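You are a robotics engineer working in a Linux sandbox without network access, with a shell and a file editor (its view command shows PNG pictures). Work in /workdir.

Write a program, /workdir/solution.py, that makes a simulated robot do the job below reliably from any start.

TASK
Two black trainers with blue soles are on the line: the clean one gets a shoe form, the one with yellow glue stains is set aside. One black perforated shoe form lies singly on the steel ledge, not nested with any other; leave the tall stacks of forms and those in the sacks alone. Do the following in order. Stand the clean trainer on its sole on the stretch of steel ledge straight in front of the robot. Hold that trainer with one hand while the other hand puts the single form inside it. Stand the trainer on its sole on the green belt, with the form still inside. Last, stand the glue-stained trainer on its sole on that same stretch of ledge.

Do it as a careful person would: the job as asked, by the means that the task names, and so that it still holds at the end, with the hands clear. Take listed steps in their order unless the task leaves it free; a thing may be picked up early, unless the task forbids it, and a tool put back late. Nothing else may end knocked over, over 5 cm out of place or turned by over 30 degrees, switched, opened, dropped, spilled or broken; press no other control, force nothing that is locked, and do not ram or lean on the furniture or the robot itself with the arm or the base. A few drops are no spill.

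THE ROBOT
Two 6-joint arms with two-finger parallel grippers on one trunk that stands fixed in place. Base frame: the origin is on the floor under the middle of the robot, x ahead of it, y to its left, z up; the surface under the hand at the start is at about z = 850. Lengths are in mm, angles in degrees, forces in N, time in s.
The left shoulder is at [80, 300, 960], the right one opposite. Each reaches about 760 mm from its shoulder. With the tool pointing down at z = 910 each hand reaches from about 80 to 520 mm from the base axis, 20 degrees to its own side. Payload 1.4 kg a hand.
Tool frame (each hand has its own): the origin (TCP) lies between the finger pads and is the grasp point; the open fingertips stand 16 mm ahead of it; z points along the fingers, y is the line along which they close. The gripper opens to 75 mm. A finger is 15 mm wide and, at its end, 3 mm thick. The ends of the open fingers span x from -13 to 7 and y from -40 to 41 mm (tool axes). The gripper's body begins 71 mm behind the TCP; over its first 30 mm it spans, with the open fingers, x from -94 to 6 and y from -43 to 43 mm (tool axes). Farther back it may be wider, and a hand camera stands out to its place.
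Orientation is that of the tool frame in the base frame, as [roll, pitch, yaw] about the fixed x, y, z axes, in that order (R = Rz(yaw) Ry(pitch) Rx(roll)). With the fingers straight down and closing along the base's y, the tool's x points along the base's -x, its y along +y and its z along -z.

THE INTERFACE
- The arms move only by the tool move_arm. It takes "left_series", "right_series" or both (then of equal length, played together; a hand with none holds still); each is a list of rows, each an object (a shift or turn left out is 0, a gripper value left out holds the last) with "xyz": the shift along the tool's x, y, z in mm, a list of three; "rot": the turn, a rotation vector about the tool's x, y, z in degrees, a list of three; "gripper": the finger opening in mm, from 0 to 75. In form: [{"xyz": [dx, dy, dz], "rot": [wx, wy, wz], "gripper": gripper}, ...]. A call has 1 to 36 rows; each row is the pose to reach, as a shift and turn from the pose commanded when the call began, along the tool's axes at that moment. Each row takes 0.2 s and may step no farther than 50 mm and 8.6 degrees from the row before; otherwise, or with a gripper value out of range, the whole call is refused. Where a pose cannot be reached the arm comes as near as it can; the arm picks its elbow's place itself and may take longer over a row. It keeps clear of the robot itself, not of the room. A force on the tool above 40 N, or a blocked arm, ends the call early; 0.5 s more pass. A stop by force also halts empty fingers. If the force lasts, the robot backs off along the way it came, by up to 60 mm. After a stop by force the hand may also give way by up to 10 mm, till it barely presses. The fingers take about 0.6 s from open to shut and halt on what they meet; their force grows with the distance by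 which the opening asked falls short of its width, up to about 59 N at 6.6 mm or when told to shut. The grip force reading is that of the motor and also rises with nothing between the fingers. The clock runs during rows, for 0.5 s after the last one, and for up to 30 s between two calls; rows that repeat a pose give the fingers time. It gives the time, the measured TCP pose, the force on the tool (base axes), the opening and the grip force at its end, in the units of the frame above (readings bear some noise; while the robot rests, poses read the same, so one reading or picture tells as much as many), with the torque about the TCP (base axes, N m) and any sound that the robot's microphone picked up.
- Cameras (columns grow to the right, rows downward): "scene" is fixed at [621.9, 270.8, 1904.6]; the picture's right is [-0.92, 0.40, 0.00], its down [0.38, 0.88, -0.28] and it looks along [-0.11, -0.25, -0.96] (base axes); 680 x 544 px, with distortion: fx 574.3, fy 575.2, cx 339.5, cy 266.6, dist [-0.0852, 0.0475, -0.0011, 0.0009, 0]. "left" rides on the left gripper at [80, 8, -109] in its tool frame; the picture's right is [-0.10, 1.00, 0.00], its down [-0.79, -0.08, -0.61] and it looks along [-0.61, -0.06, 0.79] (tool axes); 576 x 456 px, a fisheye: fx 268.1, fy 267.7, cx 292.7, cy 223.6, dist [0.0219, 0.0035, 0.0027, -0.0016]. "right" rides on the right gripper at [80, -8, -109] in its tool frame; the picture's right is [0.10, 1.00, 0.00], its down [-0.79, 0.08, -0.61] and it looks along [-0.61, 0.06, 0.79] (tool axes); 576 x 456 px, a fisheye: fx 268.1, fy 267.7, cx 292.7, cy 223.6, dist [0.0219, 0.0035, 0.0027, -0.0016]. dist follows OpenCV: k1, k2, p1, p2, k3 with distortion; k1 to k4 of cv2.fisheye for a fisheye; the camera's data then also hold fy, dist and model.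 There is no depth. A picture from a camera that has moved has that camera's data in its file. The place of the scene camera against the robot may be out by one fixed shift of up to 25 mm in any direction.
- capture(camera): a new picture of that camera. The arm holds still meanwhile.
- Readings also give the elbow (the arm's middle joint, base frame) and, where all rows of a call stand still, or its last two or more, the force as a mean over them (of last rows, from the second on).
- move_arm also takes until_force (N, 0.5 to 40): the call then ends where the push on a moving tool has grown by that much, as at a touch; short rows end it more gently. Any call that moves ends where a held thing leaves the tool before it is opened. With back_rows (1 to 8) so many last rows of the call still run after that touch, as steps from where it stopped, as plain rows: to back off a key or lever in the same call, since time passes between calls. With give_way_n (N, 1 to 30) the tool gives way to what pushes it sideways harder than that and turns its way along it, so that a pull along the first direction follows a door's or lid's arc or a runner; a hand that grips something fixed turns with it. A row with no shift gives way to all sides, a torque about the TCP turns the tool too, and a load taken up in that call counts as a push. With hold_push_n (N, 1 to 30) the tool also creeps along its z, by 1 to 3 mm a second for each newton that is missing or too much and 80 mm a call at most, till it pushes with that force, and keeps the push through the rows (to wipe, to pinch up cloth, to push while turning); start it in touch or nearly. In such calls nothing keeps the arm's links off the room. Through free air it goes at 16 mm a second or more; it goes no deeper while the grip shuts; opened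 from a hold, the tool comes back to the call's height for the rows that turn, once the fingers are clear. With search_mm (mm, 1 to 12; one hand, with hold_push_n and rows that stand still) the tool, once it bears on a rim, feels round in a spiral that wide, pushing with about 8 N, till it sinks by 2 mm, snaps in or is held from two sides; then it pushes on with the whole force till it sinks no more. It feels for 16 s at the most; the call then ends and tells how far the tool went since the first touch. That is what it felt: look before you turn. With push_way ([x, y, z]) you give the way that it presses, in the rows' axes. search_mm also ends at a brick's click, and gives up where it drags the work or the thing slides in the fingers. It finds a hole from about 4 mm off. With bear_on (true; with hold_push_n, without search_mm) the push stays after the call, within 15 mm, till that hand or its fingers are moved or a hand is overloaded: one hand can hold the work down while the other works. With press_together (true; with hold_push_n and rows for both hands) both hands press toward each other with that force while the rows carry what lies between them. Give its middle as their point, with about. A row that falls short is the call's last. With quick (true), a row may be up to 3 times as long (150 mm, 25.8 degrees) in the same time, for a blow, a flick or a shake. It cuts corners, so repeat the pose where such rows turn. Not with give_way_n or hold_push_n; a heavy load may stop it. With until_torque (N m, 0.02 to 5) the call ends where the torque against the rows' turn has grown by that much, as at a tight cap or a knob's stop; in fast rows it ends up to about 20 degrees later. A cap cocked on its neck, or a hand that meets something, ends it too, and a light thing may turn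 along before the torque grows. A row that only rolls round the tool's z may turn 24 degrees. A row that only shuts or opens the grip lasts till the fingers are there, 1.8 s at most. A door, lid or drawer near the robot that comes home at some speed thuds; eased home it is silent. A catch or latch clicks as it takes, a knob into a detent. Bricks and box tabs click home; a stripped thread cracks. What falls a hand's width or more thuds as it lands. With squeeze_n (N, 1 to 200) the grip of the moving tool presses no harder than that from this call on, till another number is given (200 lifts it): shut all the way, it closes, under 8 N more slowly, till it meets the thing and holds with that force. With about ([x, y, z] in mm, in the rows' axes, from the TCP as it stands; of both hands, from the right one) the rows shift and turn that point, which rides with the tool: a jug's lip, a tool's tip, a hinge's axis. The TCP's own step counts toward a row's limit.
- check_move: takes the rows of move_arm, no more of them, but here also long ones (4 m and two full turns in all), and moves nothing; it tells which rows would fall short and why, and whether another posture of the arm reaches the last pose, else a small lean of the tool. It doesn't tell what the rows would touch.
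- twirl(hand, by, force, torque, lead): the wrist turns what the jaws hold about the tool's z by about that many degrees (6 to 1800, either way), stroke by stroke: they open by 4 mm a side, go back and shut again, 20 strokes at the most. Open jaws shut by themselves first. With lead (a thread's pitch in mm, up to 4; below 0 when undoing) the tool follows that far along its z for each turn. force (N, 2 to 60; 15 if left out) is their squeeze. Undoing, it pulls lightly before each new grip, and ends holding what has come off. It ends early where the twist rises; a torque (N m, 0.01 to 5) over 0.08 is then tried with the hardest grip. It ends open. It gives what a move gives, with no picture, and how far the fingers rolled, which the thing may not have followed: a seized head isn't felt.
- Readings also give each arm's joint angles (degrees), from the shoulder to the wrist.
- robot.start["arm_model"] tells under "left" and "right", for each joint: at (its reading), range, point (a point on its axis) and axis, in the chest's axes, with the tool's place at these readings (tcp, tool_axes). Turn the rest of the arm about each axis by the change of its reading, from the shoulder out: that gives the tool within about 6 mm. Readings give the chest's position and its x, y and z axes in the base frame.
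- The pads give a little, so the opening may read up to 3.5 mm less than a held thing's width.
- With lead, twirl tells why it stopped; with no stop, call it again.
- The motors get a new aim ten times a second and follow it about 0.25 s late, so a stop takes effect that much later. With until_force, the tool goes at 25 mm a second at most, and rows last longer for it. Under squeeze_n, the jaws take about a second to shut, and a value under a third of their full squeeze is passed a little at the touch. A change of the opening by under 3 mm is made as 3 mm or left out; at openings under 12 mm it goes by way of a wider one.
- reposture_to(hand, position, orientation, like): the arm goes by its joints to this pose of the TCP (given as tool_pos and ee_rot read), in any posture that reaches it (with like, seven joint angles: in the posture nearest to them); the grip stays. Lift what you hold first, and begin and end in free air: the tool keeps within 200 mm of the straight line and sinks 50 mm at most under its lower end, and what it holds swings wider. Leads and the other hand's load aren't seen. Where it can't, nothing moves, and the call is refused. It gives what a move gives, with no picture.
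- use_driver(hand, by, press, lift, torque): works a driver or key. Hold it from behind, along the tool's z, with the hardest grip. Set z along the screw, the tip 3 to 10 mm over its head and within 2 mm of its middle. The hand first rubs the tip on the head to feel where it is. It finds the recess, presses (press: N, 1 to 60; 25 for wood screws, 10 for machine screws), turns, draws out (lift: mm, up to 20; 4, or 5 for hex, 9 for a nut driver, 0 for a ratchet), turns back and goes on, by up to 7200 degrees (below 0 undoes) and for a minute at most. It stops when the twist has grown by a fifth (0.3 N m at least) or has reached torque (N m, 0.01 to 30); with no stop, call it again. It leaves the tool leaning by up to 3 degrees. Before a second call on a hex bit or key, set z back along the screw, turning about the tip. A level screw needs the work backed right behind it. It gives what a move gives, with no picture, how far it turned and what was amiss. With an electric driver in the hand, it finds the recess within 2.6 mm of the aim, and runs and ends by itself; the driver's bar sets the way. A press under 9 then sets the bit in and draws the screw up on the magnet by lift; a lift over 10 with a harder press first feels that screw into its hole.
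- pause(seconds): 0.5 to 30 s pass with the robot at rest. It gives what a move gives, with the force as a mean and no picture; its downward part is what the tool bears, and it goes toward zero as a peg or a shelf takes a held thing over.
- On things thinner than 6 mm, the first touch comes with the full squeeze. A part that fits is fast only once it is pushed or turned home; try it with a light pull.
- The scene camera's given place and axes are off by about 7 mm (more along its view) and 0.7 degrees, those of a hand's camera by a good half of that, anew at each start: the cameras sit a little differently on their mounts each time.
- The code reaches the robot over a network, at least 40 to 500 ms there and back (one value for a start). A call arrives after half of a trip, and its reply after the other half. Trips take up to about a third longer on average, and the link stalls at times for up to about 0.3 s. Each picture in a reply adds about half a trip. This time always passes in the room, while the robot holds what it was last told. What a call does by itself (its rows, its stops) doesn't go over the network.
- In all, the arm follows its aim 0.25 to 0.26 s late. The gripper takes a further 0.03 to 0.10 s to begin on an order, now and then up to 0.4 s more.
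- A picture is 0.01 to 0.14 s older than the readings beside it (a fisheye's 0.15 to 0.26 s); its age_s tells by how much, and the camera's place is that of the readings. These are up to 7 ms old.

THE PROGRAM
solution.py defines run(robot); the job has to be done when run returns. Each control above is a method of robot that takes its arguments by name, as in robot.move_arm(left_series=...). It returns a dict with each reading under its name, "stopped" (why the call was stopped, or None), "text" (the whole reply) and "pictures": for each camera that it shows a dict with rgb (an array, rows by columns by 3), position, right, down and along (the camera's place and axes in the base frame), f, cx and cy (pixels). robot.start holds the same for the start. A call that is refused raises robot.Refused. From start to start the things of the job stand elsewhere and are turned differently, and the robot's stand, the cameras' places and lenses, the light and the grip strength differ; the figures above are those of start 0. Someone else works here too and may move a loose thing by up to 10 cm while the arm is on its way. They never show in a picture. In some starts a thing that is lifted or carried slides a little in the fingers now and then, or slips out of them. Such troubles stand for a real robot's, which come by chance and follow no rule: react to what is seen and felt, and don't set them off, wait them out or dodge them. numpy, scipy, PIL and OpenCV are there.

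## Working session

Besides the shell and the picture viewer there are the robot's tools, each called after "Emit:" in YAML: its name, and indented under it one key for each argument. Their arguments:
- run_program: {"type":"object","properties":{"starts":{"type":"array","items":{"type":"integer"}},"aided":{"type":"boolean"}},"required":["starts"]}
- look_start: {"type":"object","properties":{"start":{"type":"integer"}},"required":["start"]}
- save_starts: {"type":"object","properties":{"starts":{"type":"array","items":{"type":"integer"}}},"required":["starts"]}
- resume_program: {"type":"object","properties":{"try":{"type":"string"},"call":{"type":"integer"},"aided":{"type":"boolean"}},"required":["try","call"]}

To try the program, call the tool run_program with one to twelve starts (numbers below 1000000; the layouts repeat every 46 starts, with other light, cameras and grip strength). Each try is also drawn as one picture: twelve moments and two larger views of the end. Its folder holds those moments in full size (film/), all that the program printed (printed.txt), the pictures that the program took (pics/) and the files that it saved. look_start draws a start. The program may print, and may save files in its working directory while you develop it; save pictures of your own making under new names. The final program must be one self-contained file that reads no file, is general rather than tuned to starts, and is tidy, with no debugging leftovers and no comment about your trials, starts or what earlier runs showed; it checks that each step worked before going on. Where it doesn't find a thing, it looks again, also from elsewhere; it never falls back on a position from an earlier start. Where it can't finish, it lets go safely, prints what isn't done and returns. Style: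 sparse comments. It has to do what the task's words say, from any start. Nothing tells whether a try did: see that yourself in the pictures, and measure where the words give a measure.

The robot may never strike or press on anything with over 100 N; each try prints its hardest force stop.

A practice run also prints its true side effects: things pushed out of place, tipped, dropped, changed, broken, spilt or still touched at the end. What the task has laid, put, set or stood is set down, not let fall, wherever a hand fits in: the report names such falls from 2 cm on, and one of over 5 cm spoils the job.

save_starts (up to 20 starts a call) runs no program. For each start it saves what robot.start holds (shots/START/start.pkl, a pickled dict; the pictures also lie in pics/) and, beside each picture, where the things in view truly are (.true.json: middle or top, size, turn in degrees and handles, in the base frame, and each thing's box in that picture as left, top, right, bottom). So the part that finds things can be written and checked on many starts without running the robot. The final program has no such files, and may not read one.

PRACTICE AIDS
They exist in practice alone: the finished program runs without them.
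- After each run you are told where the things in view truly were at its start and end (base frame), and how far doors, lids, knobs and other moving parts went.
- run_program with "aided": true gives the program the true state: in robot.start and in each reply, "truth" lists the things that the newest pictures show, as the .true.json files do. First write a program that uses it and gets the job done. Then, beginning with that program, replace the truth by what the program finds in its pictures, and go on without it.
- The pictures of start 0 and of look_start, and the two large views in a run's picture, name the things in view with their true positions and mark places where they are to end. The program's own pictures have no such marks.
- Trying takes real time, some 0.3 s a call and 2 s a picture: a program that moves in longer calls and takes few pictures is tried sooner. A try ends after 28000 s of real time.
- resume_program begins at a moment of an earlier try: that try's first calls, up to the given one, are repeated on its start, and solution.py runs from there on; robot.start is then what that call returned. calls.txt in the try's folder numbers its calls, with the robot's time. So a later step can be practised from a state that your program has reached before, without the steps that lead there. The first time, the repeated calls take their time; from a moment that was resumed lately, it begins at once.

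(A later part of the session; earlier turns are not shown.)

```bash
cd /workdir; cat src/a_kin.py src/b_vis.py
```

```text
"""Puts the single shoe form into the clean trainer and sets the glue-stained trainer aside.

Lengths are in mm, angles in degrees, poses are 4 x 4 matrices. A trainer's or form's own frame
lies in the middle of its underside, with x toward the toe.
"""
from itertools import cycle, product

import cv2
import numpy as np
from scipy.interpolate import CubicSpline
from scipy.spatial.transform import Rotation as Rot

SIDE = {"left": 1, "right": -1}
TABLE = 850.0
X, Y, Z = range(3)


class Setback(Exception):
    """A step did not work out."""


# ---------------------------------------------------------------- poses and kinematics

def shift(x=0.0, y=0.0, z=0.0):
    T = np.zeros(np.broadcast(x, y, z).shape + (4, 4)) + np.eye(4)
    T[..., 0, 3], T[..., 1, 3], T[..., 2, 3] = x, y, z
    return T


def spin(axis, angle):
    a, i, j = np.radians(angle), (axis + 1) % 3, (axis + 2) % 3
    T = np.zeros(np.shape(a) + (4, 4)) + np.eye(4)
    T[..., i, i] = T[..., j, j] = np.cos(a)
    T[..., j, i], T[..., i, j] = np.sin(a), -np.sin(a)
    return T


def pose(R, p):
    T = shift(*p)
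    T[:3, :3] = R
    return T


def inv(T):
    return np.linalg.inv(T)


def place(T, points):
    return np.asarray(points) @ np.swapaxes(T[..., :3, :3], -1, -2) + T[..., None, :3, 3]


def stand(x, y, heading, z=TABLE):
    return shift(x, y, z) @ spin(Z, heading)


def tool(x, y, z, azimuth, pitch, roll=0.0):
    """Fingers toward the azimuth, pitched below level; at roll 0 they close level, camera below."""
    return shift(x, y, z) @ spin(Z, azimuth) @ spin(Y, 90 + pitch) @ spin(Z, roll)


def heading(T):
    return np.degrees(np.arctan2(T[..., 1, 0], T[..., 0, 0]))


def tilt(T):
    return np.degrees(np.arccos(np.clip(T[..., 2, 2], -1, 1)))


def wrap(angle):
    return (angle + 180) % 360 - 180


def turned(A, B):
    return np.degrees(Rot.from_matrix(B[..., :3, :3] @ np.swapaxes(A[..., :3, :3], -1, -2)).as_rotvec())


def apart(A, B):
    return np.linalg.norm(A[..., :3, 3] - B[..., :3, 3], axis=-1), np.linalg.norm(turned(A, B), axis=-1)


def blend(A, B, shares):
    v = np.radians(turned(A, B))
    return np.array([pose(Rot.from_rotvec(v * s).as_matrix() @ A[:3, :3], (1 - s) * A[:3, 3] + s * B[:3, 3])
                     for s in shares])


def straight(A, B, step=25.0):
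    distance, angle = apart(A, B)
    n = int(max(distance / step, angle / min(6, step / 3))) + 1
    return blend(A, B, np.arange(1, n + 1) / n)


UPPER_ARM, FOREARM, ELBOW_BEND, WRIST = 264.0, 252.2, 13.76, 73.8
FLANGE = shift(43.3, 0, 166.7)
LOW = np.array([-148.0, -88, 2, -88, -88, -118])
HIGH = np.array([173.0, 118, 175, 88, 88, 118])


def arm_base(hand):
    return np.array([60.0, 300 * SIDE[hand], 960])


def forward(hand, q):
    """The poses of the tool, the wrist, the forearm and the upper arm."""
    q = np.moveaxis(q, -1, 0)
    upper = shift(*arm_base(hand)) @ spin(Z, q[0]) @ shift(20) @ spin(Y, q[1])
    fore = upper @ shift(z=UPPER_ARM) @ spin(Y, q[2])
    wrist = fore @ spin(Y, -ELBOW_BEND) @ shift(z=FOREARM) @ spin(Y, q[3] + ELBOW_BEND)
    return wrist @ shift(z=WRIST) @ spin(X, -q[4]) @ spin(Z, q[5]) @ FLANGE, wrist, fore, upper


def inverse(hand, T):
    """Joint angles, and how far (mm or degrees) they are from the arm's limits; negative beyond them."""
    palm = T @ inv(FLANGE)
    x, y, z = np.moveaxis(palm[..., :3, 3] - arm_base(hand), -1, 0)
    swing = np.degrees(np.arctan2(y, x))
    R = spin(Z, -swing) @ palm
    yaw = np.degrees(np.arcsin(np.clip(R[..., 1, 2], -1, 1)))
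    pitch = np.arctan2(R[..., 0, 2], R[..., 2, 2]) % (2 * np.pi)
    roll = heading(spin(X, yaw) @ spin(Y, -np.degrees(pitch)) @ R)
    r, h = np.hypot(x, y) - 20 - WRIST * np.sin(pitch), z - WRIST * np.cos(pitch)
    bend = np.arccos(np.clip((r * r + h * h - UPPER_ARM**2 - FOREARM**2) / (2 * UPPER_ARM * FOREARM), -1, 0.997))
    lean = np.degrees(np.arctan2(r, h) - np.arctan2(FOREARM * np.sin(bend), UPPER_ARM + FOREARM * np.cos(bend)))
    elbow = np.degrees(bend) + ELBOW_BEND
    q = np.stack([swing, lean, elbow, np.degrees(pitch) - lean - elbow, yaw, roll], -1)
    return q, np.minimum(UPPER_ARM + FOREARM - np.hypot(r, h), np.minimum(q - LOW, HIGH - q).min(-1))


def attainable(hand, T):
    return forward(hand, np.clip(inverse(hand, T)[0], LOW + 0.5, HIGH - 0.5))[0]


# ---------------------------------------------------------------- collisions and routes

FINGER_BALLS = np.array([(-1, 2, 9, 8), (-7, 4, -12, 14), (-14, 8, -36, 19), (-8, 12, -58, 18), (-50, 8, -58, 22)], float)
HAND_BALLS = np.array([(-18, 22, -88, 26), (-18, -22, -88, 26), (-68, 22, -88, 28), (-68, -22, -88, 28),
                       (-43, 0, -128, 34), (80, 0, -113, 22), (45, 0, -128, 16), (10, 0, -135, 16)], float)
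LINK_BALLS = [np.array([(0, 0, 37, 38), (0, 0, 74, 37), (-45, 0, 74, 35)], float),
              np.array([(0, 0, 0, 47), (-50, 0, 35, 50), (-60, 0, 85, 37), (-60, 0, 125, 33), (-60, 0, 165, 33),
                        (-60, 0, 205, 36), (-60, 0, 245, 41)], float),
              np.array([(0, 0, 140, 32), (0, 0, 205, 38)], float)]
ARM_BALLS = len(HAND_BALLS) + sum(map(len, LINK_BALLS))


def balls(hand, q, gap, load=np.zeros((0, 4))):
    """Centres and radii of balls that cover the arm, those of the fingers and their load first."""
    finger = FINGER_BALLS + [0, gap / 2, 0, 0]
    groups = [np.r_[finger, finger * [1, -1, 1, 1], load, HAND_BALLS], *LINK_BALLS]
    centres = [place(T, group[:, :3]) for T, group in zip(forward(hand, q), groups)]
    return np.concatenate(centres, -2), np.concatenate(groups)[:, 3]


def between(one, other):
    (a, a_radii), (b, b_radii) = one, other
    squares = (a * a).sum(-1)[..., None] + (b * b).sum(-1)[..., None, :] - 2 * a @ np.swapaxes(b, -1, -2)
    return (np.sqrt(np.maximum(squares, 0)) - a_radii[:, None] - b_radii).min((-1, -2))


def distance_to(blocks, T, points):
    """Distance to a thing at T. Each of its upright blocks is (back, front, radius, top) along its x."""
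    x, y, z = np.moveaxis(place(inv(T), points), -1, 0)
    nearest = np.inf
    for back, front, radius, top in blocks:
        side, over = np.sqrt((x - np.clip(x, back, front))**2 + y * y) - radius, z - top
        outside = np.sqrt(np.maximum(side, 0)**2 + np.maximum(over, 0)**2)
        nearest = np.minimum(nearest, outside + np.minimum(np.maximum(side, over), 0))
    return nearest


def route(start, goal, room, low, high, scale, margin):
    """Corners of a path from start to goal on which room(states) keeps the margin, or None."""
    ends = np.array([start, goal])
    at_ends = room(ends)

    def free(a, b):
        states = np.linspace(a, b, int(np.abs((b - a) * scale).max() / 14) + 2)
        away = np.linalg.norm((states[:, None] - ends) * scale, axis=-1)
        return (room(states) >= np.minimum(margin, (at_ends - 2 + 0.08 * away).min(1))).all()

    if free(start, goal):
        return [start, goal]
    rng = np.random.default_rng(0)
    trees = [([start], [None]), ([goal], [None])]

    def grow(tree, target, longest):
        nodes, parents = tree
        distance = np.linalg.norm((np.array(nodes) - target) * scale, axis=1)
        k = int(np.argmin(distance))
        new = nodes[k] + (target - nodes[k]) * min(1, longest / max(distance[k], 1e-6))
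        if not free(nodes[k], new):
            return False
        nodes.append(new)
        parents.append(k)
        return True

    def branch(tree):
        k, nodes = len(tree[0]) - 1, []
        while k is not None:
            nodes.append(tree[0][k])
            k = tree[1][k]
        return nodes

    for i in range(1500):
        near = start + (goal - start) * rng.random() + rng.normal(size=len(start)) * (40 + i / 3) / scale
        one, other = trees[i % 2], trees[1 - i % 2]
        if grow(one, np.clip(near, low, high), 90) and grow(other, one[0][-1], np.inf):
            path = branch(trees[0])[::-1] + branch(trees[1])[1:]
            break
    else:
        return None
    for _ in range(60):
        if len(path) > 2:
            i, j = np.sort(rng.choice(len(path) - 1, 2, replace=False))
            a, b = (path[k] + (path[k + 1] - path[k]) * rng.random() for k in (i, j))
            if j > i + 1 and free(path[i], path[j + 1]):
                path[i + 1:j + 1] = []
            elif free(a, b):
                path[i + 1:j + 1] = [a, b]
    corners = [0]
    while corners[-1] < len(path) - 1:
        k = corners[-1]
        corners.append(next((j for j in range(len(path) - 1, k + 1, -1) if free(path[k], path[j])), k + 1))
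    return [path[k] for k in corners]


def rows_along(corners, to_pose, step=30.0):
    """Tool poses along a path in short steps, slower at its corners."""
    path = []
    for a, b in zip(corners, corners[1:]):
        fine = to_pose(np.linspace(a, b, 21))
        distance, angle = apart(fine[:-1], fine[1:])
        n = int(20 * max(distance.max() / step, angle.max() / (step / 4.6))) + 1
        shares = np.r_[0.4, np.arange(n) + 1, n + 0.6, n + 1] / (n + 1)
        path += list(to_pose(a + np.outer(shares, b - a)))
    return path


# ---------------------------------------------------------------- pictures and outlines

BLACK, BLUE, WHITE, MIXED, HIDDEN = 1, 2, 3, 4, 5


class Camera:
    def __init__(self, pic):
        self.rgb = pic["rgb"]
        self.f = np.array([pic["f"], pic.get("fy", pic["f"])])
        self.c = np.array([pic["cx"], pic["cy"]])
        self.k = np.array(pic.get("dist", np.zeros(5)), float)
        self.fisheye = pic.get("model") == "fisheye"
        axes = np.array([pic["right"], pic["down"], pic["along"]], float).T
        self.T = pose(Rot.from_matrix(axes).as_matrix(), pic["position"])
        self.pivot = self.T[:3, 3]
        self.img = cv2.GaussianBlur(self.rgb.astype(np.float32), (0, 0), 0.7)
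        self.cues = cues(self.img)
        self.blind = np.zeros(self.rgb.shape[:2], np.uint8)
        if self.fisheye:
            y, x = np.indices(self.blind.shape)
            self.blind[np.hypot(x - self.c[0], y - self.c[1]) > 1.12 * self.f[0]] = 1

    def pixels(self, P):
        k = self.k
        if self.fisheye:
            r = np.hypot(P[..., 0], P[..., 1]) + 1e-9
            a = np.minimum(np.arctan2(r, P[..., 2]), 1.7)
            s = a * a
            n = P[..., :2] * (a * (1 + s * (k[0] + s * (k[1] + s * (k[2] + s * k[3])))) / r)[..., None]
        else:
            x, y = P[..., 0] / P[..., 2], P[..., 1] / P[..., 2]
            s = x * x + y * y
            m = 1 + s * (k[0] + s * (k[1] + s * k[4]))
            n = np.stack([x * m + 2 * k[2] * x * y + k[3] * (s + 2 * x * x),
                          y * m + k[2] * (s + 2 * y * y) + 2 * k[3] * x * y], -1)
        return n * self.f + self.c

    def project(self, P):
        return self.pixels(place(inv(self.T), P))

    def moved(self, error):
        """The camera's pose if its carrier is turned and shifted by this much."""
        return shift(*self.pivot) @ nudge(error) @ shift(*-self.pivot) @ self.T

    def lookup(self, mask, P, unseen):
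        """The mask's values at these points of the room."""
        uv = np.round(self.project(P)).astype(int)
        u, v = np.moveaxis(np.clip(uv, 0, np.array(mask.shape[::-1]) - 1), -1, 0)
        return np.where((u == uv[..., 0]) & (v == uv[..., 1]) & (self.blind[v, u] == 0), mask[v, u], unseen)

    def ray(self, uv):
        uv = np.asarray(uv, float).reshape(-1, 1, 2)
        K = np.array([[self.f[0], 0, self.c[0]], [0, self.f[1], self.c[1]], [0, 0, 1]])
        n = (cv2.fisheye.undistortPoints if self.fisheye else cv2.undistortPoints)(uv, K, self.k)[:, 0]
        return np.c_[n, np.ones(len(n))] @ self.T[:3, :3].T

    def on_plane(self, uv, z):
        d = self.ray(uv)
        return self.T[:3, 3] + d * ((z - self.T[2, 3]) / d[:, 2:])


def sample(img, uv):
    uv = uv.astype(np.float32)
    return cv2.remap(img, uv[..., 0], uv[..., 1], cv2.INTER_LINEAR, borderMode=cv2.BORDER_REPLICATE)


def cues(rgb):
    r, g, b = rgb[..., 0], rgb[..., 1], rgb[..., 2]
    return {BLACK: -np.log(np.maximum(np.maximum(r, g), b) + 12),
            BLUE: 2 * (b - 0.6 * r - 0.4 * g) / (b + 0.6 * r + 0.4 * g + 30),
            WHITE: np.log(np.minimum(np.minimum(r, g), b) + 12)}


class Mesh:
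    """Quads between closed rings of points, each quad with a colour class."""

    def __init__(self, parts):
        points, quads, labels, self.part = [], [], [], []
        for n, (rings, label) in enumerate(parts):
            rings = np.asarray(rings, float)
            i = np.arange(rings[..., 0].size).reshape(rings.shape[:2]) + sum(map(len, points))
            j = np.roll(i, -1, 1)
            quads.append(np.stack([i[:-1], i[1:], j[1:], j[:-1]], -1).reshape(-1, 4))
            labels.append(np.broadcast_to(label, i[:-1].shape).ravel())
            points.append(rings.reshape(-1, 3))
        self.points, self.quads, self.labels = map(np.concatenate, (points, quads, labels))
        sides = {}
        for f, quad in enumerate(self.quads):
            for a, b in zip(quad, np.roll(quad, -1)):
                sides.setdefault((min(a, b), max(a, b)), []).append(f)
        self.edges = np.array(list(sides))
        self.sides = np.array([(f[0], f[-1]) for f in sides.values()])

    def draw(self, cam, T):
        """Face numbers (from 1) as the camera sees the mesh at T, in the camera's frame."""
        P = place(T, self.points)
        uv, Q = cam.pixels(P), P[self.quads]
        mid = Q.mean(1)
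        front = np.einsum("ij,ij->i", np.cross(Q[:, 2] - Q[:, 0], Q[:, 3] - Q[:, 1]), mid) < 0
        depth = np.linalg.norm(mid, axis=1)
        faces = np.zeros(cam.rgb.shape[:2], np.uint16)
        corners = np.round(uv * 16).astype(np.int32)[self.quads]
        for f in np.argsort(-depth):
            if front[f] and mid[f, 2] > 0:
                cv2.fillConvexPoly(faces, corners[f], int(f) + 1, shift=4)
        return faces, uv, front, depth

    def outline(self, cam, T):
        """Visible edges between colour classes: edge, picture normal, cue, sign and length."""
        faces, uv, front, depth = self.draw(cam, T)
        a, b = self.sides.T
        e = np.flatnonzero((front[a] != front[b]) | (front[a] & ((a == b) | (self.labels[a] != self.labels[b]))))
        face = np.where(front[a[e]], a[e], b[e])
        p, q = uv[self.edges[e, 0]], uv[self.edges[e, 1]]
        mid, length = (p + q) / 2, np.linalg.norm(p - q, axis=1)
        normal = (p - q)[:, ::-1] * [1, -1] / (length[:, None] + 1e-9)
        normal *= np.sign(np.einsum("ij,ij->i", mid - uv[self.quads[face]].mean(1), normal))[:, None]
        label = np.r_[0, self.labels][faces]
        label[cam.blind > 0] = HIDDEN
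        size = np.array(faces.shape[::-1])
        at = lambda img, s: img[tuple(np.clip(np.round(mid + s * normal), 0, size - 1).astype(int).T[::-1])]
        inner, outer = self.labels[face], at(label, 2.2)
        seen = (np.abs(np.r_[0, depth][at(faces, -0.5)] - depth[face]) < 25) & (at(label, -1.5) == inner)
        seen &= (outer != inner) & (outer < MIXED) & (inner < MIXED) & (at(label, 4) != HIDDEN)
        seen &= (mid > 4).all(1) & (mid < size - 5).all(1) & (length > 0.3)
        cue = np.maximum(inner, outer)
        return e[seen], normal[seen], cue[seen], np.where(cue == inner, 1, -1)[seen], length[seen]


def find_edges(cam, mid, normal, cue, sign, reach):
    """Distance along each normal to the nearest strong edge of the right kind, and its strength."""
    s = np.arange(-reach - 2, reach + 2.1, 0.5)
    line = mid[:, None] + s[:, None] * normal[:, None]
    side = normal[:, None, ::-1] * [1, -1]
    rgb = sum(sample(cam.img, line + t * side) for t in (-1, 0, 1)) / 3
    c = cues(rgb)
    c = np.choose(cue[:, None] - 1, [c[BLACK], c[BLUE], c[WHITE]]) * sign[:, None]
    gate = np.clip((c[:, :-8] - c[:, 8:]) / 0.35, 0, 1)
    slope = np.linalg.norm(rgb[:, 2:-6] - rgb[:, 6:-2], axis=2)
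    s = s[4:-4]
    peak = (slope >= np.roll(slope, 1, 1)) & (slope > np.roll(slope, -1, 1))
    peak[:, [0, -1]] = False
    strength = peak * gate * np.minimum(slope / 25, 1)
    k = np.clip(np.argmax(strength * (1 + slope / 200) * np.exp(-(s / reach) ** 2), 1), 1, len(s) - 2)
    i = np.arange(len(k))
    a, b, c = slope[i, k - 1], slope[i, k], slope[i, k + 1]
    return s[k] + 0.25 * np.clip((c - a) / np.maximum(2 * b - a - c, 1e-6), -1, 1), strength[i, k]


def measure(view, x, reach):
    """How far the picture's edges lie from the outline as a function of x, their strengths and lengths."""
    cam, mesh, model = view
    e, normal, cue, sign, length = mesh.outline(cam, model(x))
    if len(e) < 12:
        return lambda v: np.zeros(1), np.zeros(1), np.ones(1)
    P = mesh.points[mesh.edges[e]].mean(1)
    mid = cam.pixels(place(model(x), P))
    found, strength = find_edges(cam, mid, normal, cue, sign, reach)
    return lambda v: found + ((mid - cam.pixels(place(model(v), P))) * normal).sum(1), strength, length


def refine(views, x, sigma, reaches=(8, 6, 4, 3, 2.5, 2.5), centre=None):
    """Fits x so that in each view (camera, mesh, model) the mesh at model(x) lies on the picture's edges.
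    Returns x and for each view the share of the outline that fits."""
    x, sigma = np.array(x, float), np.asarray(sigma, float)
    centre = x.copy() if centre is None else centre
    for reach in reaches:
        parts = [measure(view, x, reach) for view in views]
        misses = lambda v: np.concatenate([miss(v) for miss, _, _ in parts])
        weight = np.concatenate([strength * np.minimum(length, 12) / 12 for _, strength, length in parts])
        r = misses(x)
        J = np.stack([(r - misses(x + d)) / 0.05 for d in np.eye(len(x)) * 0.05], 1)
        for _ in range(3):
            w = weight / (1 + (r / (0.3 * reach)) ** 2) / (0.25 * reach)
            x += np.linalg.solve(J.T * w @ J + np.diag(sigma**-2), J.T @ (w * r) - (x - centre) / sigma**2)
            r = misses(x)
    return x, np.array([np.average((np.abs(miss(x)) < 1.6) & (strength > 0.25), weights=length)
                        for miss, strength, length in parts])


def slide(view, x, sigma, radius, step=2):
    """Slides the mesh's outline over the picture to where it fits best. Returns x and the score there."""
    cam, mesh, model = view
    sigma = np.asarray(sigma, float)
    e, normal, cue, sign, length = mesh.outline(cam, model(x))
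    if len(e) < 12:
        return x, 0.0
    P = mesh.points[mesh.edges[e]].mean(1)
    at = lambda v: cam.pixels(place(model(v), P))
    g = np.arange(-(radius // step), radius // step + 1) * step
    shifts = np.stack(np.meshgrid(g, g), -1).reshape(-1, 2)
    score = np.zeros(len(shifts))
    mid = at(x)
    for kind in np.unique(cue):
        m = cue == kind
        spot, out = mid[m] + shifts[:, None], normal[m] * sign[m, None] * (1 + step)
        drop = sample(cam.cues[kind], spot - out) - sample(cam.cues[kind], spot + out)
        score += np.clip(drop / 0.5, -0.5, 1) @ length[m] / length.sum()
    k = np.argmax(score * (1 - 0.1 * (shifts**2).sum(1) / radius**2))
    target, start = (mid + shifts[k]).ravel(), x
    for _ in range(3):
        now = at(x).ravel()
        J = np.stack([(at(x + d).ravel() - now) / 0.05 for d in np.eye(len(x)) * 0.05], 1)
        w = 2 / len(P)
        x = x + np.linalg.solve(w * J.T @ J + np.diag(sigma ** -2.0), w * J.T @ (target - now) - (x - start) / sigma**2)
    return x, score[k]


def ring(half, n=3):
    """A smooth closed ring from its left half, given from the heel to the toe."""
    half = np.asarray(half, float)
    loop = np.r_[half, half[-2:0:-1] * [1, -1, 1], half[:1]]
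    return CubicSpline(np.arange(len(loop)), loop, bc_type="periodic")(np.arange(0, len(loop) - 1 - 1e-6, 1 / n))


def circle(r, z, n=12):
    a = np.arange(n) * -2 * np.pi / n
    return np.c_[r * np.cos(a), r * np.sin(a), np.full(n, z)]


def trainer_mesh(table):
    rings = np.array([ring(np.transpose(r)) for r in table])
    floor = lambda r: r * [1, 0, 1]
    x = (rings[2, :, 0] + np.roll(rings[2, :, 0], -1)) / 2
    label = np.full((len(rings) + 1, len(x)), BLACK)
    label[:3] = label[-1] = BLUE
    label[3, (x > -103) & (x < 112)] = MIXED
    dial = np.array([circle(r, z) for r, z in ((12.5, -5), (12.5, 5), (0, 5))]) @ spin(Y, 8)[:3, :3].T + [48.8, 0, 81]
    tongue = ring([(-28, 0, 55), (-24, 16, 55), (-10, 28, 56), (10, 29, 63), (27, 19, 70), (32, 0, 74)], 2)
    tab = [[(x - 2, y, z), (x + 2, y, z + 1), (x + 2, -y, z + 1), (x - 2, -y, z)]
           for x, y, z in ((-118, 6, 84), (-127, 6, 106), (-127, 0, 107))]
    return Mesh([([floor(rings[0]), *rings, floor(rings[-1])], label), (dial, WHITE), ([tongue, floor(tongue)], BLACK), (tab, BLACK)])


def form_mesh(table, bulge=(0.8, 0.9)):
    x, w, h = CubicSpline(np.arange(table.shape[1]), table, axis=1)(np.arange(0, table.shape[1] - 0.9, 0.5))[:, :, None]
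    a = np.radians(np.linspace(0, 180, 13))
    y = np.sign(np.cos(a)) * np.abs(np.cos(a)) ** bulge[0]
    y, z = w * np.r_[1, y, -1], 4 + (h - 4) * np.r_[0, np.abs(np.sin(a)) ** bulge[1], 0]
    z[:, [0, -1]] = 0
    rings = np.stack(np.broadcast_arrays(x, y, z), -1)
    label = np.full((len(rings), rings.shape[1]), BLACK)
    label[0] = label[:, -1] = MIXED
    return Mesh([([rings[0] * [1, 0, 1], *rings][::-1], label[::-1])])


def finger_mesh():
    z = np.linspace(16, -50, 19)
    back, front, thick, inner = (np.interp(-z, [-16, -12, 5, 22, 40, 50], row) for row in (
        [-8, -11, -24, -37, -51, -59], [4.9, 7.6, 3.4, 7.3, 6.7, 7.1], [-0.7, 1.5, 7.4, 8.8, 16.8, 20.9],
        [38.2, 37.8, 37.9, 38.4, 38.9, 38.4]))
    rings = np.stack([np.c_[front, inner, z], np.c_[front, inner + thick, z],
                      np.c_[back, inner + 0.6 * thick, z], np.c_[back, inner, z]], 1)
    rings = np.r_[[0 * rings[0] + rings[0].mean(0)], rings]
    label = np.full((19, 4), BLACK)
    label[-1] = MIXED
    return Mesh([(rings, label), (rings[:, ::-1] * [1, -1, 1], label)])


def nudge(v):
    return pose(Rot.from_rotvec(np.radians(v[:3])).as_matrix(), v[3:])


def finger_points(gap):
    one = np.array([(5, 0, 17), (-8, 0, 17), (5, 3, 17), (6, 9, -5), (-24, 0, -5), (7, 23, -40), (8, 26, -62), (8, 0, -62), (-70, 0, -62)])
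    return [(one + [0, gap / 2, 0]) * [1, s, 1] for s in (1, -1)]


def hide(cam, points, margin=3):
    """Marks what lies behind the hull of these points (camera frame) as not to be looked at."""
    mask = np.zeros_like(cam.blind)
    dense = (points[:, None] + points[None]).reshape(-1, 3) / 2
    dense = dense[dense[:, 2] > 5]
    if len(dense):
        cv2.fillConvexPoly(mask, cv2.convexHull(np.round(cam.pixels(dense)).astype(np.int32)), 1)
        cam.blind |= cv2.dilate(mask, np.ones((2 * margin + 1,) * 2, np.uint8))


# Trainer: x, y, z of nine half rings from the sole up, over the collar and down to the insole.
TRAINER = trainer_mesh([
    [[-124, -118, -103, -84, -55, -20, 15, 50, 86, 110, 123, 128], [0, 19, 31, 37, 36, 33, 38, 42, 39, 29, 15, 0], [12, 7, 1, 0, 0, 0, 0, 0, 5, 9, 13, 14]],
    [[-126, -121, -108, -84, -55, -20, 15, 50, 86, 113, 126, 131], [0, 20, 35, 43, 43, 38, 44, 48, 45, 35, 19, 0], [18, 13, 8, 6, 5, 6, 5, 6, 10, 17, 21, 22]],
    [[-119, -115, -103, -84, -55, -20, 15, 50, 84, 108, 122, 127], [0, 18, 30, 37, 37, 35, 39, 43, 38, 27, 14, 0], [40, 40, 40, 38, 33, 29, 25, 23, 24, 29, 33, 36]],
    [[-119, -114, -102, -85, -55, -20, 15, 48, 79, 99, 111, 115], [0, 17, 30, 39, 41, 39, 40, 42, 37, 27, 14, 0], [60, 61, 60, 59, 60, 60, 60, 57, 53, 51, 51, 50]],
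    [[-114, -110, -100, -84, -58, -28, 3, 32, 57, 70, 76, 78], [0, 16, 28, 35, 38, 39, 38, 35, 29, 21, 10, 0], [87, 85, 79, 72, 68, 69, 68, 66, 67, 67, 68, 67]],
    [[-115, -112, -101, -85, -60, -32, -5, 14, 26, 34, 38, 39], [0, 17, 30, 39, 41, 39, 38, 35, 27, 18, 10, 0], [93, 93, 87, 81, 75, 74, 74, 72, 74, 75, 77, 77]],
    [[-110, -108, -99, -84, -59, -32, -5, 11, 22, 28, 31, 32], [0, 16, 28, 35, 37, 38, 37, 31, 23, 16, 8, 0], [98, 98, 93, 87, 79, 80, 78, 72, 74, 75, 76, 76]],
    [[-103, -101, -94, -83, -60, -32, -5, 10, 20, 26, 29, 30], [0, 13, 21, 27, 32, 33, 34, 29, 21, 15, 7, 0], [93, 94, 89, 83, 77, 77, 75, 70, 70, 72, 73, 73]],
    [[-112, -109, -99, -85, -60, -32, -5, 10, 20, 26, 29, 30], [0, 15, 27, 34, 37, 35, 35, 34, 28, 18, 9, 0], [33, 31, 27, 24, 22, 22, 22, 22, 22, 23, 22, 22]],
])
# Form: half width and height along its length.
FORM = form_mesh(np.array([[-62.3, -50.0, -32.0, -12.0, 10.0, 32.0, 48.0, 58.0, 62.5], [21.0, 25.5, 30.8, 33.7, 33.7, 30.5, 24.3, 15.4, 0.0], [37.5, 39.5, 38.3, 34.6, 28.3, 19.2, 9.8, 6.3, 3.3]]), (0.66, 2.1))
OPEN_FINGERS = finger_mesh()
```

```bash
cd /workdir; cat src/bb_find.py src/bc_plan.py
```

```text
# ---------------------------------------------------------------- finding things

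MESH = {"clean": TRAINER, "stained": TRAINER, "form": FORM}
CELL = 5.0
GRID = np.stack(np.meshgrid(np.arange(200, 1101, CELL), np.arange(-900, 901, CELL), indexing="ij"), -1)


def grid_at(z):
    return np.dstack([GRID, np.full(GRID.shape[:2], z)])


def dark_mask(cam):
    value = cam.img.max(2)
    dark = (value < 0.5 * np.median(value)) & (cam.img[..., 1] < 1.35 * cam.img[..., 0] + 10)
    return cv2.morphologyEx(dark.astype(np.uint8), cv2.MORPH_CLOSE, np.ones((5, 5), np.uint8))


def silhouette(cam, mesh, T):
    return mesh.draw(cam, inv(cam.T) @ T)[0] > 0


def peaks(score, least, spacing, most):
    score, spots = score.copy(), []
    while len(spots) < most and score.max() > least:
        spots.append(GRID[np.unravel_index(score.argmax(), score.shape)])
        score[np.linalg.norm(GRID - spots[-1], axis=-1) < spacing] = 0
    return spots


def search(cam, mesh, spots, offset, radius):
    """Fits the standing mesh near these spots. Returns pairs of share and pose, best first, none overlapping."""
    back = inv(cam.T)
    view, sigma = (cam, mesh, lambda x: back @ stand(*x)), [40, 40, 8]
    fits = []
    for spot in spots:
        starts = [np.r_[(stand(*spot, h) @ shift(-offset))[:2, 3], h] for h in range(0, 360, 15)]
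        for x, score in sorted((slide(view, x, sigma, radius) for x in starts), key=lambda fit: -fit[1])[:4]:
            if score > 0.2:
                x, (share,) = refine([view], x, sigma, (6, 4, 2.5, 2.5))
                fits.append((share + 0.5 * slide(view, x, sigma, 1, 1)[1], stand(*x)))
    kept = []
    for share, T in sorted(fits, key=lambda fit: -fit[0]):
        if all(apart(T, other)[0] > 85 for _, other in kept):
            kept.append((share, T))
    return kept


def yellow_share(cam, T):
    r, g, b = cam.img[silhouette(cam, TRAINER, T)].T
    return np.mean((r > 1.8 * b + 15) & (g > 1.4 * b + 10) & (r > 0.9 * g))


def label_on_form(cam, T):
    """Whether the tongue's violet label covers the form, which lies at T in the camera's frame."""
    label = (cam.cues[BLUE] > 0.35) & (cam.img[..., 0] > 0.6 * cam.img[..., 1]) & (FORM.draw(cam, T)[0] > 0)
    areas = cv2.connectedComponentsWithStats(label.astype(np.uint8))[2][1:, cv2.CC_STAT_AREA]
    label_on_form.area = areas.max(initial=0)
    return areas.max(initial=0) > 550


def find_trainers(cam, expected=()):
    blue = cam.lookup(cam.cues[BLUE] > 0.42, grid_at(TABLE + 25), False)
    spots = peaks(cv2.GaussianBlur(blue.astype(np.float32), (0, 0), 3), 0.12, 70, 6)
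    return search(cam, TRAINER, spots + [(T @ shift(-50))[:2, 3] for T in expected], -50, 30)


def find_forms(cam, trainers):
    dark = dark_mask(cam)
    for T in trainers:
        dark[silhouette(cam, TRAINER, T)] = 0
    dark = cam.lookup(dark, grid_at(TABLE + 18), 0.5).astype(np.float32)
    blob = cv2.GaussianBlur(dark, (0, 0), 4) - cv2.GaussianBlur(dark, (0, 0), 12)
    blob[(GRID[..., 0] < 290) | (GRID[..., 0] > 800) | (np.abs(GRID[..., 1]) > 560)] = 0
    return search(cam, FORM, peaks(blob, 0.3, 60, 6), 0, 12)


def align(scene, hands, things):
    """Fits the things and the errors of all cameras together, and corrects the cameras.
    Returns the things, the scene camera's error and the hand cameras that agree with it."""
    names, n = list(things), 3 * len(things)
    hand_sigma, errors, cams = [3, 3, 3, 7, 7, 7], [np.zeros(6)], [scene]
    for cam in hands:
        views = [(cam, MESH[k], lambda e, k=k, cam=cam: inv(cam.moved(e)) @ things[k]) for k in names]
        loose = [3, 3, 3, 15, 15, 8]
        fits = [refine(views, refine([view], slide(view, np.zeros(6), loose, 44)[0], loose)[0], loose)
                for view in views]
        error, shares = max(fits, key=lambda fit: fit[1].sum())
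        if shares.sum() > 1.3:
            errors.append(error)
            cams.append(cam)
    model = lambda i, j: lambda x: inv(cams[i].moved(x[n + 6 * i:n + 6 * i + 6])) @ stand(*x[3 * j:3 * j + 3])
    views = [(cam, MESH[k], model(i, j)) for i, cam in enumerate(cams) for j, k in enumerate(names)]
    x = np.concatenate([[*things[k][:2, 3], heading(things[k])] for k in names] + errors)
    sigma = [100, 100, 20] * len(names) + [0.7, 0.7, 0.7, 15, 15, 15] + hand_sigma * (len(cams) - 1)
    x, shares = refine(views, x, sigma, (4, 3, 2.5, 2.5), np.r_[x[:n], 0 * x[n:]])
    for cam, error in zip(cams, x[n:].reshape(-1, 6)):
        cam.T = cam.moved(error)
    align.shares, align.x = shares, x
    return {k: stand(*x[3 * j:3 * j + 3]) for j, k in enumerate(names)}, x[n:n + 6], cams[1:]


def find_ledge(cam, depth=250):
    """The x of the ledge's middle, from its two long edges."""
    x, y = np.meshgrid(np.arange(200.0, 760), np.arange(-300.0, 500, 5), indexing="ij")
    top = sample(cam.cues[WHITE], cam.project(np.dstack([x, y, 0 * x + TABLE])))
    step = np.clip(top[6:] - top[:-6], -0.4, 0.4).mean(1)
    return x[np.argmax(np.abs(step[:-depth]) - step[depth:]) + 3, 0] + depth / 2


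def find_stacks(cams, ledge):
    """Cells of the ledge over which no camera sees through a column of more than a trainer's height."""
    solid = np.abs(GRID[..., 0] - ledge) < 135
    for cam in cams:
        dark = cv2.dilate(dark_mask(cam), np.ones((3, 3), np.uint8))
        clear = sum(1 - cam.lookup(dark, grid_at(TABLE + z), 1) for z in range(6, 140, 12))
        solid &= clear < 2
    return cv2.morphologyEx(solid.astype(np.uint8), cv2.MORPH_OPEN, np.ones((5, 5), np.uint8))


# ---------------------------------------------------------------- planning

TRAINER_BLOCKS = [(-124, -120, 10, 112), (-96, -92, 32, 98), (-82, 40, 46, 86), (40, 86, 46, 68)]
BLOCKS = {"clean": TRAINER_BLOCKS, "stained": TRAINER_BLOCKS, "form": [(-36, 30, 34, 40)]}
TRAINER_BALLS = np.array([(x, 0, 45, 46) for x in (-86, -43, 0, 43, 86)], float)
BODY = {"clean": TRAINER_BALLS, "stained": TRAINER_BALLS,
        "form": np.array([(-42, 0, 16, 32), (-8, 0, 12, 35), (30, 0, 8, 33)], float)}
SHELF = [(-380, 380, 110, 50)], stand(25, 0, 90)


class Grasp:
    """A way to take a thing: the tool's pose in the thing's frame and the poses that lead there."""

    def __init__(self, kind, T, cost, approach):
        self.kind, self.T, self.cost = kind, T, cost
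        self.opening, self.squeeze, self.gaps, self.lift = {
            "wall": (34, 200, (2, 14), 30), "form": (75, 25, (58, 71), 22),
            "tab": (40, 200, (7, 21), 8), "dial": (42, 25, (17, 28), 6)}[kind]
        self.carries = kind in ("wall", "form")
        self.poses = np.array([shift(*-back * T[:2, 2], up) @ T for back, up in approach] + [T])


def wall_grasp(y, azimuth, pitch):
    return Grasp("wall", tool(-46 if azimuth else -52, y, 63, azimuth, pitch), 1.0, [(35, 56), (0, 38)])


def tab_grasp(azimuth, pitch):
    askew = abs(azimuth) > 40
    T = tool(-125, 0, 105 if askew else 102, azimuth, pitch) @ shift(z=-7)
    return Grasp("tab", T, 1.0 + abs(azimuth) / 60 + 2 * askew, [(60, 18), (22, 8)])


def dial_grasp(azimuth, pitch):
    T = tool(48.8, 0, 83, azimuth, pitch) @ shift(z=-np.interp(pitch, [10, 25], [8, 2]))
    return Grasp("dial", T, 1.6 + abs(wrap(azimuth - 180)) / 200, [(60, 28), (16, 18)])


def form_grasp(x, azimuth, pitch):
    T = tool(x, 0, 1 + 4 * max(np.cos(np.radians(pitch)), 0), azimuth, pitch) @ shift(z=-16)
    glare = 0 if azimuth else max(75 - pitch, 0) / 25
    return Grasp("form", T, 1.0 + abs(pitch - 90) / 150 + glare, [(0, 55), (0, 22)])


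def nose(x, z, slope):
    """The form's pose in the trainer's frame, by the place of its tip and its slope."""
    return shift(x, 0, z) @ spin(Y, slope) @ shift(-62.5)


TRAINER_GRASPS = ([wall_grasp(y, 0, pitch) for y in (-37, 37) for pitch in (45, 55, 68, 82, 98)]
                  + [wall_grasp(y, 180, pitch) for y in (-37, 37) for pitch in (53, 65, 80)]
                  + [tab_grasp(azimuth, pitch) for azimuth in (-15, 0, 15) for pitch in (10, 22)]
                  + [tab_grasp(azimuth, 4) for azimuth in (-90, -78, 78, 90)]
                  + [dial_grasp(azimuth, pitch) for azimuth in range(75, 286, 10) for pitch in (11, 16, 25)])
FORM_GRASPS = [form_grasp(-10, azimuth, pitch) for azimuth in (0, 180) for pitch in (52, 65, 80, 95, 110)]
GRASPS = {"clean": TRAINER_GRASPS, "stained": TRAINER_GRASPS, "form": FORM_GRASPS}
HOLDS = [Grasp("tab", tool(-133, 0, 101, 0, pitch), 0, [(45, 14), (22, 6)]) for pitch in (10, 17, 24)]
FILLS = [form_grasp(-20, 180, pitch) for pitch in (90, 100, 110)]
# The form's tip goes down behind the tongue, lifts it, and goes on under it.
ABOVE = nose(10, 125, 40)
DOWN = np.array([nose(-38, 108, 52), nose(-38, 60, 51), nose(-30, 37, 50)])
LIFT = np.array([nose(-24, 39, 48), nose(-19, 43, 44), nose(-18, 53, 39), nose(-16, 65, 34), nose(-10, 76, 32), nose(-1, 72, 32)])
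UNDER = np.array([nose(7, 58, 34), nose(24, 38, 39), nose(35, 28, 41)])
# The fingertips draw the form on by its roof, then push it on by its rear edge.
STROKES = [[(-77, 80), (-77, 56), (-42, 55), (-52, 85)], [(-72, 78), (-72, 49), (-45, 48), (-58, 80)]]


def load(name, G):
    return np.c_[place(inv(G), BODY[name][:, :3]), BODY[name][:, 3]]


def toll(slack, room):
    return np.where((slack > 0.3) & (room > 3), 2 * np.exp(-np.abs(slack) / 7) + 4 * np.exp(-np.abs(room) / 9), np.inf)


class World:
    """Where the things, the ledge and the stacks are, and which moves they leave open."""

    def __init__(self, things, ledge, stacks):
        self.things, self.ledge = things, ledge
        self.to_stacks = cv2.distanceTransform(1 - stacks, cv2.DIST_L2, 5) * CELL - CELL / 2
        y, taken = GRID[0, :, 1], np.r_[1, stacks.any(0)[1:-1], 1] > 0
        ends = zip(y[taken], y[taken][1:])
        self.right, self.left = min(((a, b) for a, b in ends if b - a > 350), key=lambda end: abs(sum(end)))
        self.tried = {name: [] for name in things}  # hands and grasps that have left it where it is
        self.last_seen = dict(things)

    def update(self, things):
        for name, T in things.items():
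            if (apart(self.last_seen[name], T) > np.array([30, 15])).any():
                self.tried[name] = []
        self.things, self.last_seen = things, dict(things)

    def doubt(self, name, hand, grasp):
        return sum(0.5 + (other is grasp) for side, other in self.tried[name] if side == hand and other.kind == grasp.kind)

    def clearance(self, points, skip=()):
        i, j = np.moveaxis(np.clip(np.round((points[..., :2] - GRID[0, 0]) / CELL).astype(int), 0,
                                   np.array(GRID.shape[:2]) - 1), -1, 0)
        nearest = np.minimum(self.to_stacks[i, j], distance_to(*SHELF, points))
        for name, T in self.things.items():
            if name not in skip:
                nearest = np.minimum(nearest, distance_to(BLOCKS[name], T, points))
        return nearest

    def room(self, arm_balls, skip=()):
        """Free space round an arm. Above the table, which is known best, less of it is asked for."""
        centres, radii = arm_balls
        above = (centres[..., 2] - TABLE - radii)[..., -ARM_BALLS:]
        return np.minimum((self.clearance(centres, skip) - radii).min(-1), 2 * above.min(-1) + 18)

    def berth(self, name, P, skip=()):
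        """Free space round a thing at the poses P."""
        centres = place(P, BODY[name][:, :3])
        return (self.clearance(centres, [name, *skip]) - BODY[name][:, 3]).min(-1)

    def within(self, name, P, near, far):
        """How far a thing keeps inside these bounds in x, and between the stacks."""
        x, y, _ = np.moveaxis(place(P, BODY[name][:, :3]), -1, 0)
        return (np.minimum.reduce([x - near, far - x, y - self.right, self.left - y]) - BODY[name][:, 3]).min(-1)

    def on_ledge(self, name, P):
        return self.within(name, P, self.ledge - 125, self.ledge + 125)

    def on_belt(self, name, P):
        return self.within(name, P, self.ledge + 140, self.ledge + 680)

    def placements(self, name, skip=()):
        x = np.arange(self.ledge - 80, self.ledge + 90 if name == "form" else 790, 20)
        P = stand(*np.meshgrid(x, np.arange(self.right, self.left, 30), np.arange(0, 360, 15))).reshape(-1, 4, 4)
        P = P[self.within(name, P, self.ledge - 130, np.inf) > 22]
        return P[self.berth(name, P, skip) > 25]

    def strain(self, hand, poses, gap, skip):
        """The cost of going through each series of tool poses; infinite where the arm can't."""
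        q, slack = inverse(hand, poses)
        slack, room = slack.min(-1), np.zeros(len(poses))
        room[slack > 0] = self.room(balls(hand, q[slack > 0][:, [0, -1]], gap), skip).min(-1)
        return toll(slack, room)

    def use(self, hand, grasp, name, P, skip=()):
        return self.strain(hand, P[:, None] @ grasp.poses, grasp.opening, [name, *skip])

    def way(self, hand, name, G, start, goal, lift):
        """Tool poses that take a thing held at G from start to goal, low over the table, or None."""
        to_thing = lambda s: stand(*np.moveaxis(s, -1, 0))

        def room(states):
            P = to_thing(states)
            q, slack = inverse(hand, P @ G)
            space = np.minimum(self.room(balls(hand, q, 30), [name]), self.berth(name, P))
            return np.where(slack > 0.1, np.minimum(space, 8 + 2 * slack), -99)

        first, last = (np.array([*T[:2, 3], heading(T), TABLE + up]) for T, up in zip((start, goal), lift))
        turn = wrap(last[2] - first[2])
        for last[2] in first[2] + turn, first[2] + turn - 360 * np.sign(turn):
            q = inverse(hand, to_thing(np.linspace(first, last, 30)) @ G)[0]
            if np.abs(np.diff(q[:, 5])).max() < 90:
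                high = TABLE + (75 if lift[0] else lift[1])
                corners = route(first, last, room, [self.ledge - 120, self.right, -720, TABLE + lift[0]],
                                [900, self.left, 720, high], np.array([1, 1, 2.2, 3]), 18)
                return corners and rows_along(corners, lambda s: to_thing(s) @ G, 26 if lift[0] else 13)

    def next_move(self, name, P, value):
        """The first move of the cheapest way to bring a thing to one of the poses P, given what each is worth."""
        now = self.things[name]
        pairs = list(product(SIDE, GRASPS[name]))
        costs = {(hand, grasp): self.use(hand, grasp, name, P) for hand, grasp in pairs if grasp.carries}
        for _ in range(2):
            value = np.minimum.reduce([value] + [grasp.cost + c + (c + value).min() for (_, grasp), c in costs.items()])
        value = np.minimum(value, 12 + np.linalg.norm(P[:, :2, 3] - [self.ledge, 0], axis=1) / 50)
        distance, turn = apart(now, P)
        firsts = [(grasp.cost + self.use(hand, grasp, name, now[None])[0] + self.doubt(name, hand, grasp),
                   hand, grasp) for hand, grasp in pairs]
        options = []
        for first, hand, grasp in sorted(firsts, key=lambda option: option[0])[:12]:
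            if first < np.inf:
                if grasp.carries:
                    total = costs[hand, grasp] + distance / 2000 + turn / 600
                else:
                    # The end that trails is not dragged up the step from the belt to the ledge.
                    trailing = place(np.r_[P, [now]], [(-60 * np.sign(grasp.T[0, 3]), 0, 0)])[:, 0, 0]
                    near = (trailing[:-1] > min(self.ledge + 165, trailing[-1] - 10)) & (distance < 320)
                    near &= turn < (50 if grasp.kind == "dial" else 100)
                    total = np.where(near, distance / 400 + turn / 120, np.inf)
                    total[near] += self.use(hand, grasp, name, P[near])
                total = np.where((distance > 15) | (turn > 12), first + total + value, np.inf)
                options += [(total[i], hand, grasp, P[i]) for i in np.argsort(total)[[0, 1, 6]] if total[i] < np.inf]
        for total, hand, grasp, goal in sorted(options, key=lambda option: option[0])[:12]:
            if self.way(hand, name, grasp.T, now, goal, (grasp.lift * grasp.carries, grasp.lift)):
                self.total = total
                return hand, grasp, goal
        raise Setback(f"found no way to move the {name}")

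    def setups(self, S):
        """For each choice of the filling hand and its grasp: the cost at each station S, and the hold to use."""
        skip = ["clean", "form"]
        for hand, holder in ("left", "right"), ("right", "left"):
            holds = np.array([hold.cost + self.use(holder, hold, "clean", S, skip) for hold in HOLDS])
            holding = balls(holder, inverse(holder, S @ np.array([hold.T for hold in HOLDS])[holds.argmin(0)])[0], 14)
            for fill in FILLS:
                poses = S[:, None] @ np.array([DOWN[0], DOWN[2], LIFT[4], UNDER[2]]) @ fill.T
                cost = holds.min(0) + self.strain(hand, poses, 70, skip)
                cost += toll(99, between(balls(hand, inverse(hand, poses[:, 1])[0], 70), holding) + 25)
                yield hand, fill, cost, holds.argmin(0), holding

    def fetching(self, hand, fill, F, S, holding):
        """The cost of taking the form at F while the trainer is held at S; one of the two is a single pose."""
        cost = self.use(hand, fill, "form", F, ["clean"])
        centres, radii = balls(hand, inverse(hand, F @ fill.T)[0], 75, load("form", fill.T))
        room = np.minimum((distance_to(TRAINER_BLOCKS, S, centres) - radii).min(-1), between((centres, radii), holding))
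        return cost + toll(99, room - 12)

    def stations(self, name, skip=()):
        """Places for a trainer on the ledge, and their cost: straight ahead and well inside is best."""
        S = self.placements(name, skip)
        return S[self.on_ledge(name, S) > 15]

    def off_centre(self, name, S):
        y = S[:, 1, 3]
        inside = np.minimum(y - self.right - 40, self.left - y)
        return np.abs(y) / 500 + 3 * np.exp(-np.maximum(inside - 130, 0) / 25) + np.exp(-self.on_ledge(name, S) / 10)

    def staging(self):
        """What is to be moved next before the form can be put in, or the hands' parts if all is ready."""
        here, form = self.things["clean"], self.things["form"]
        S, F = self.stations("clean", ["form"]), self.placements("form", ["clean"])
        F = F[self.on_ledge("form", F) > 22]
        handy = np.minimum.reduce([self.use(hand, grasp, "clean", S, ["form"])
                                   for hand, grasp in product(SIDE, TRAINER_GRASPS) if grasp.carries])
        S, extra = S[handy < np.inf], handy[handy < np.inf] + 1.5
        if self.on_ledge("clean", here) > -5:
            S, extra = np.r_[S, [here]], np.r_[extra, 0]
        extra += self.off_centre("clean", S)
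        ready, by_trainer, by_form = (np.inf,), np.full(len(S), np.inf), np.full(len(F), np.inf)
        for hand, fill, cost, hold, (centres, radii) in self.setups(S):
            cost += extra + self.doubt("form", hand, fill)
            total = cost + self.fetching(hand, fill, form[None], S, (centres, radii))
            by_trainer = np.minimum(by_trainer, total)
            if (S[-1] == here).all() and total[-1] < ready[0]:
                ready = total[-1], hand, fill, HOLDS[hold[-1]]
            for i in np.argsort(cost)[[0, 3]]:
                if cost[i] < np.inf:
                    by_form = np.minimum(by_form, cost[i] + self.fetching(hand, fill, F, S[i], (centres[i], radii)))
        self.info = ready[0], by_trainer.min(), by_form.min() + 1.5
        if ready[0] <= min(by_trainer.min(), by_form.min() + 1.5) + 0.5 and ready[0] < np.inf:
            return None, ready[1:]
        if by_trainer.min() < by_form.min() + 1.5:
            return "clean", self.toward("clean", S, by_trainer)
        free = self.berth("form", F) > 25
        return "form", self.toward("form", F[free], by_form[free])

    def toward(self, name, goals, value):
        if not (value < np.inf).any():
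            raise Setback(f"found no place for the {name}")
        P = self.placements(name)
        return self.next_move(name, np.r_[goals, P], np.r_[value - value.min(), np.full(len(P), np.inf)])

    def to_belt(self):
        P = self.placements("clean")
        P = P[self.on_belt("clean", P) > 12]
        crowding = 3 * np.exp(-self.berth("clean", P) / 50)
        return self.toward("clean", P, crowding + 2 * np.exp(-self.on_belt("clean", P) / 40))

    def to_ledge(self):
        S = self.stations("stained")
        return self.toward("stained", S, 2 * self.off_centre("stained", S))
```

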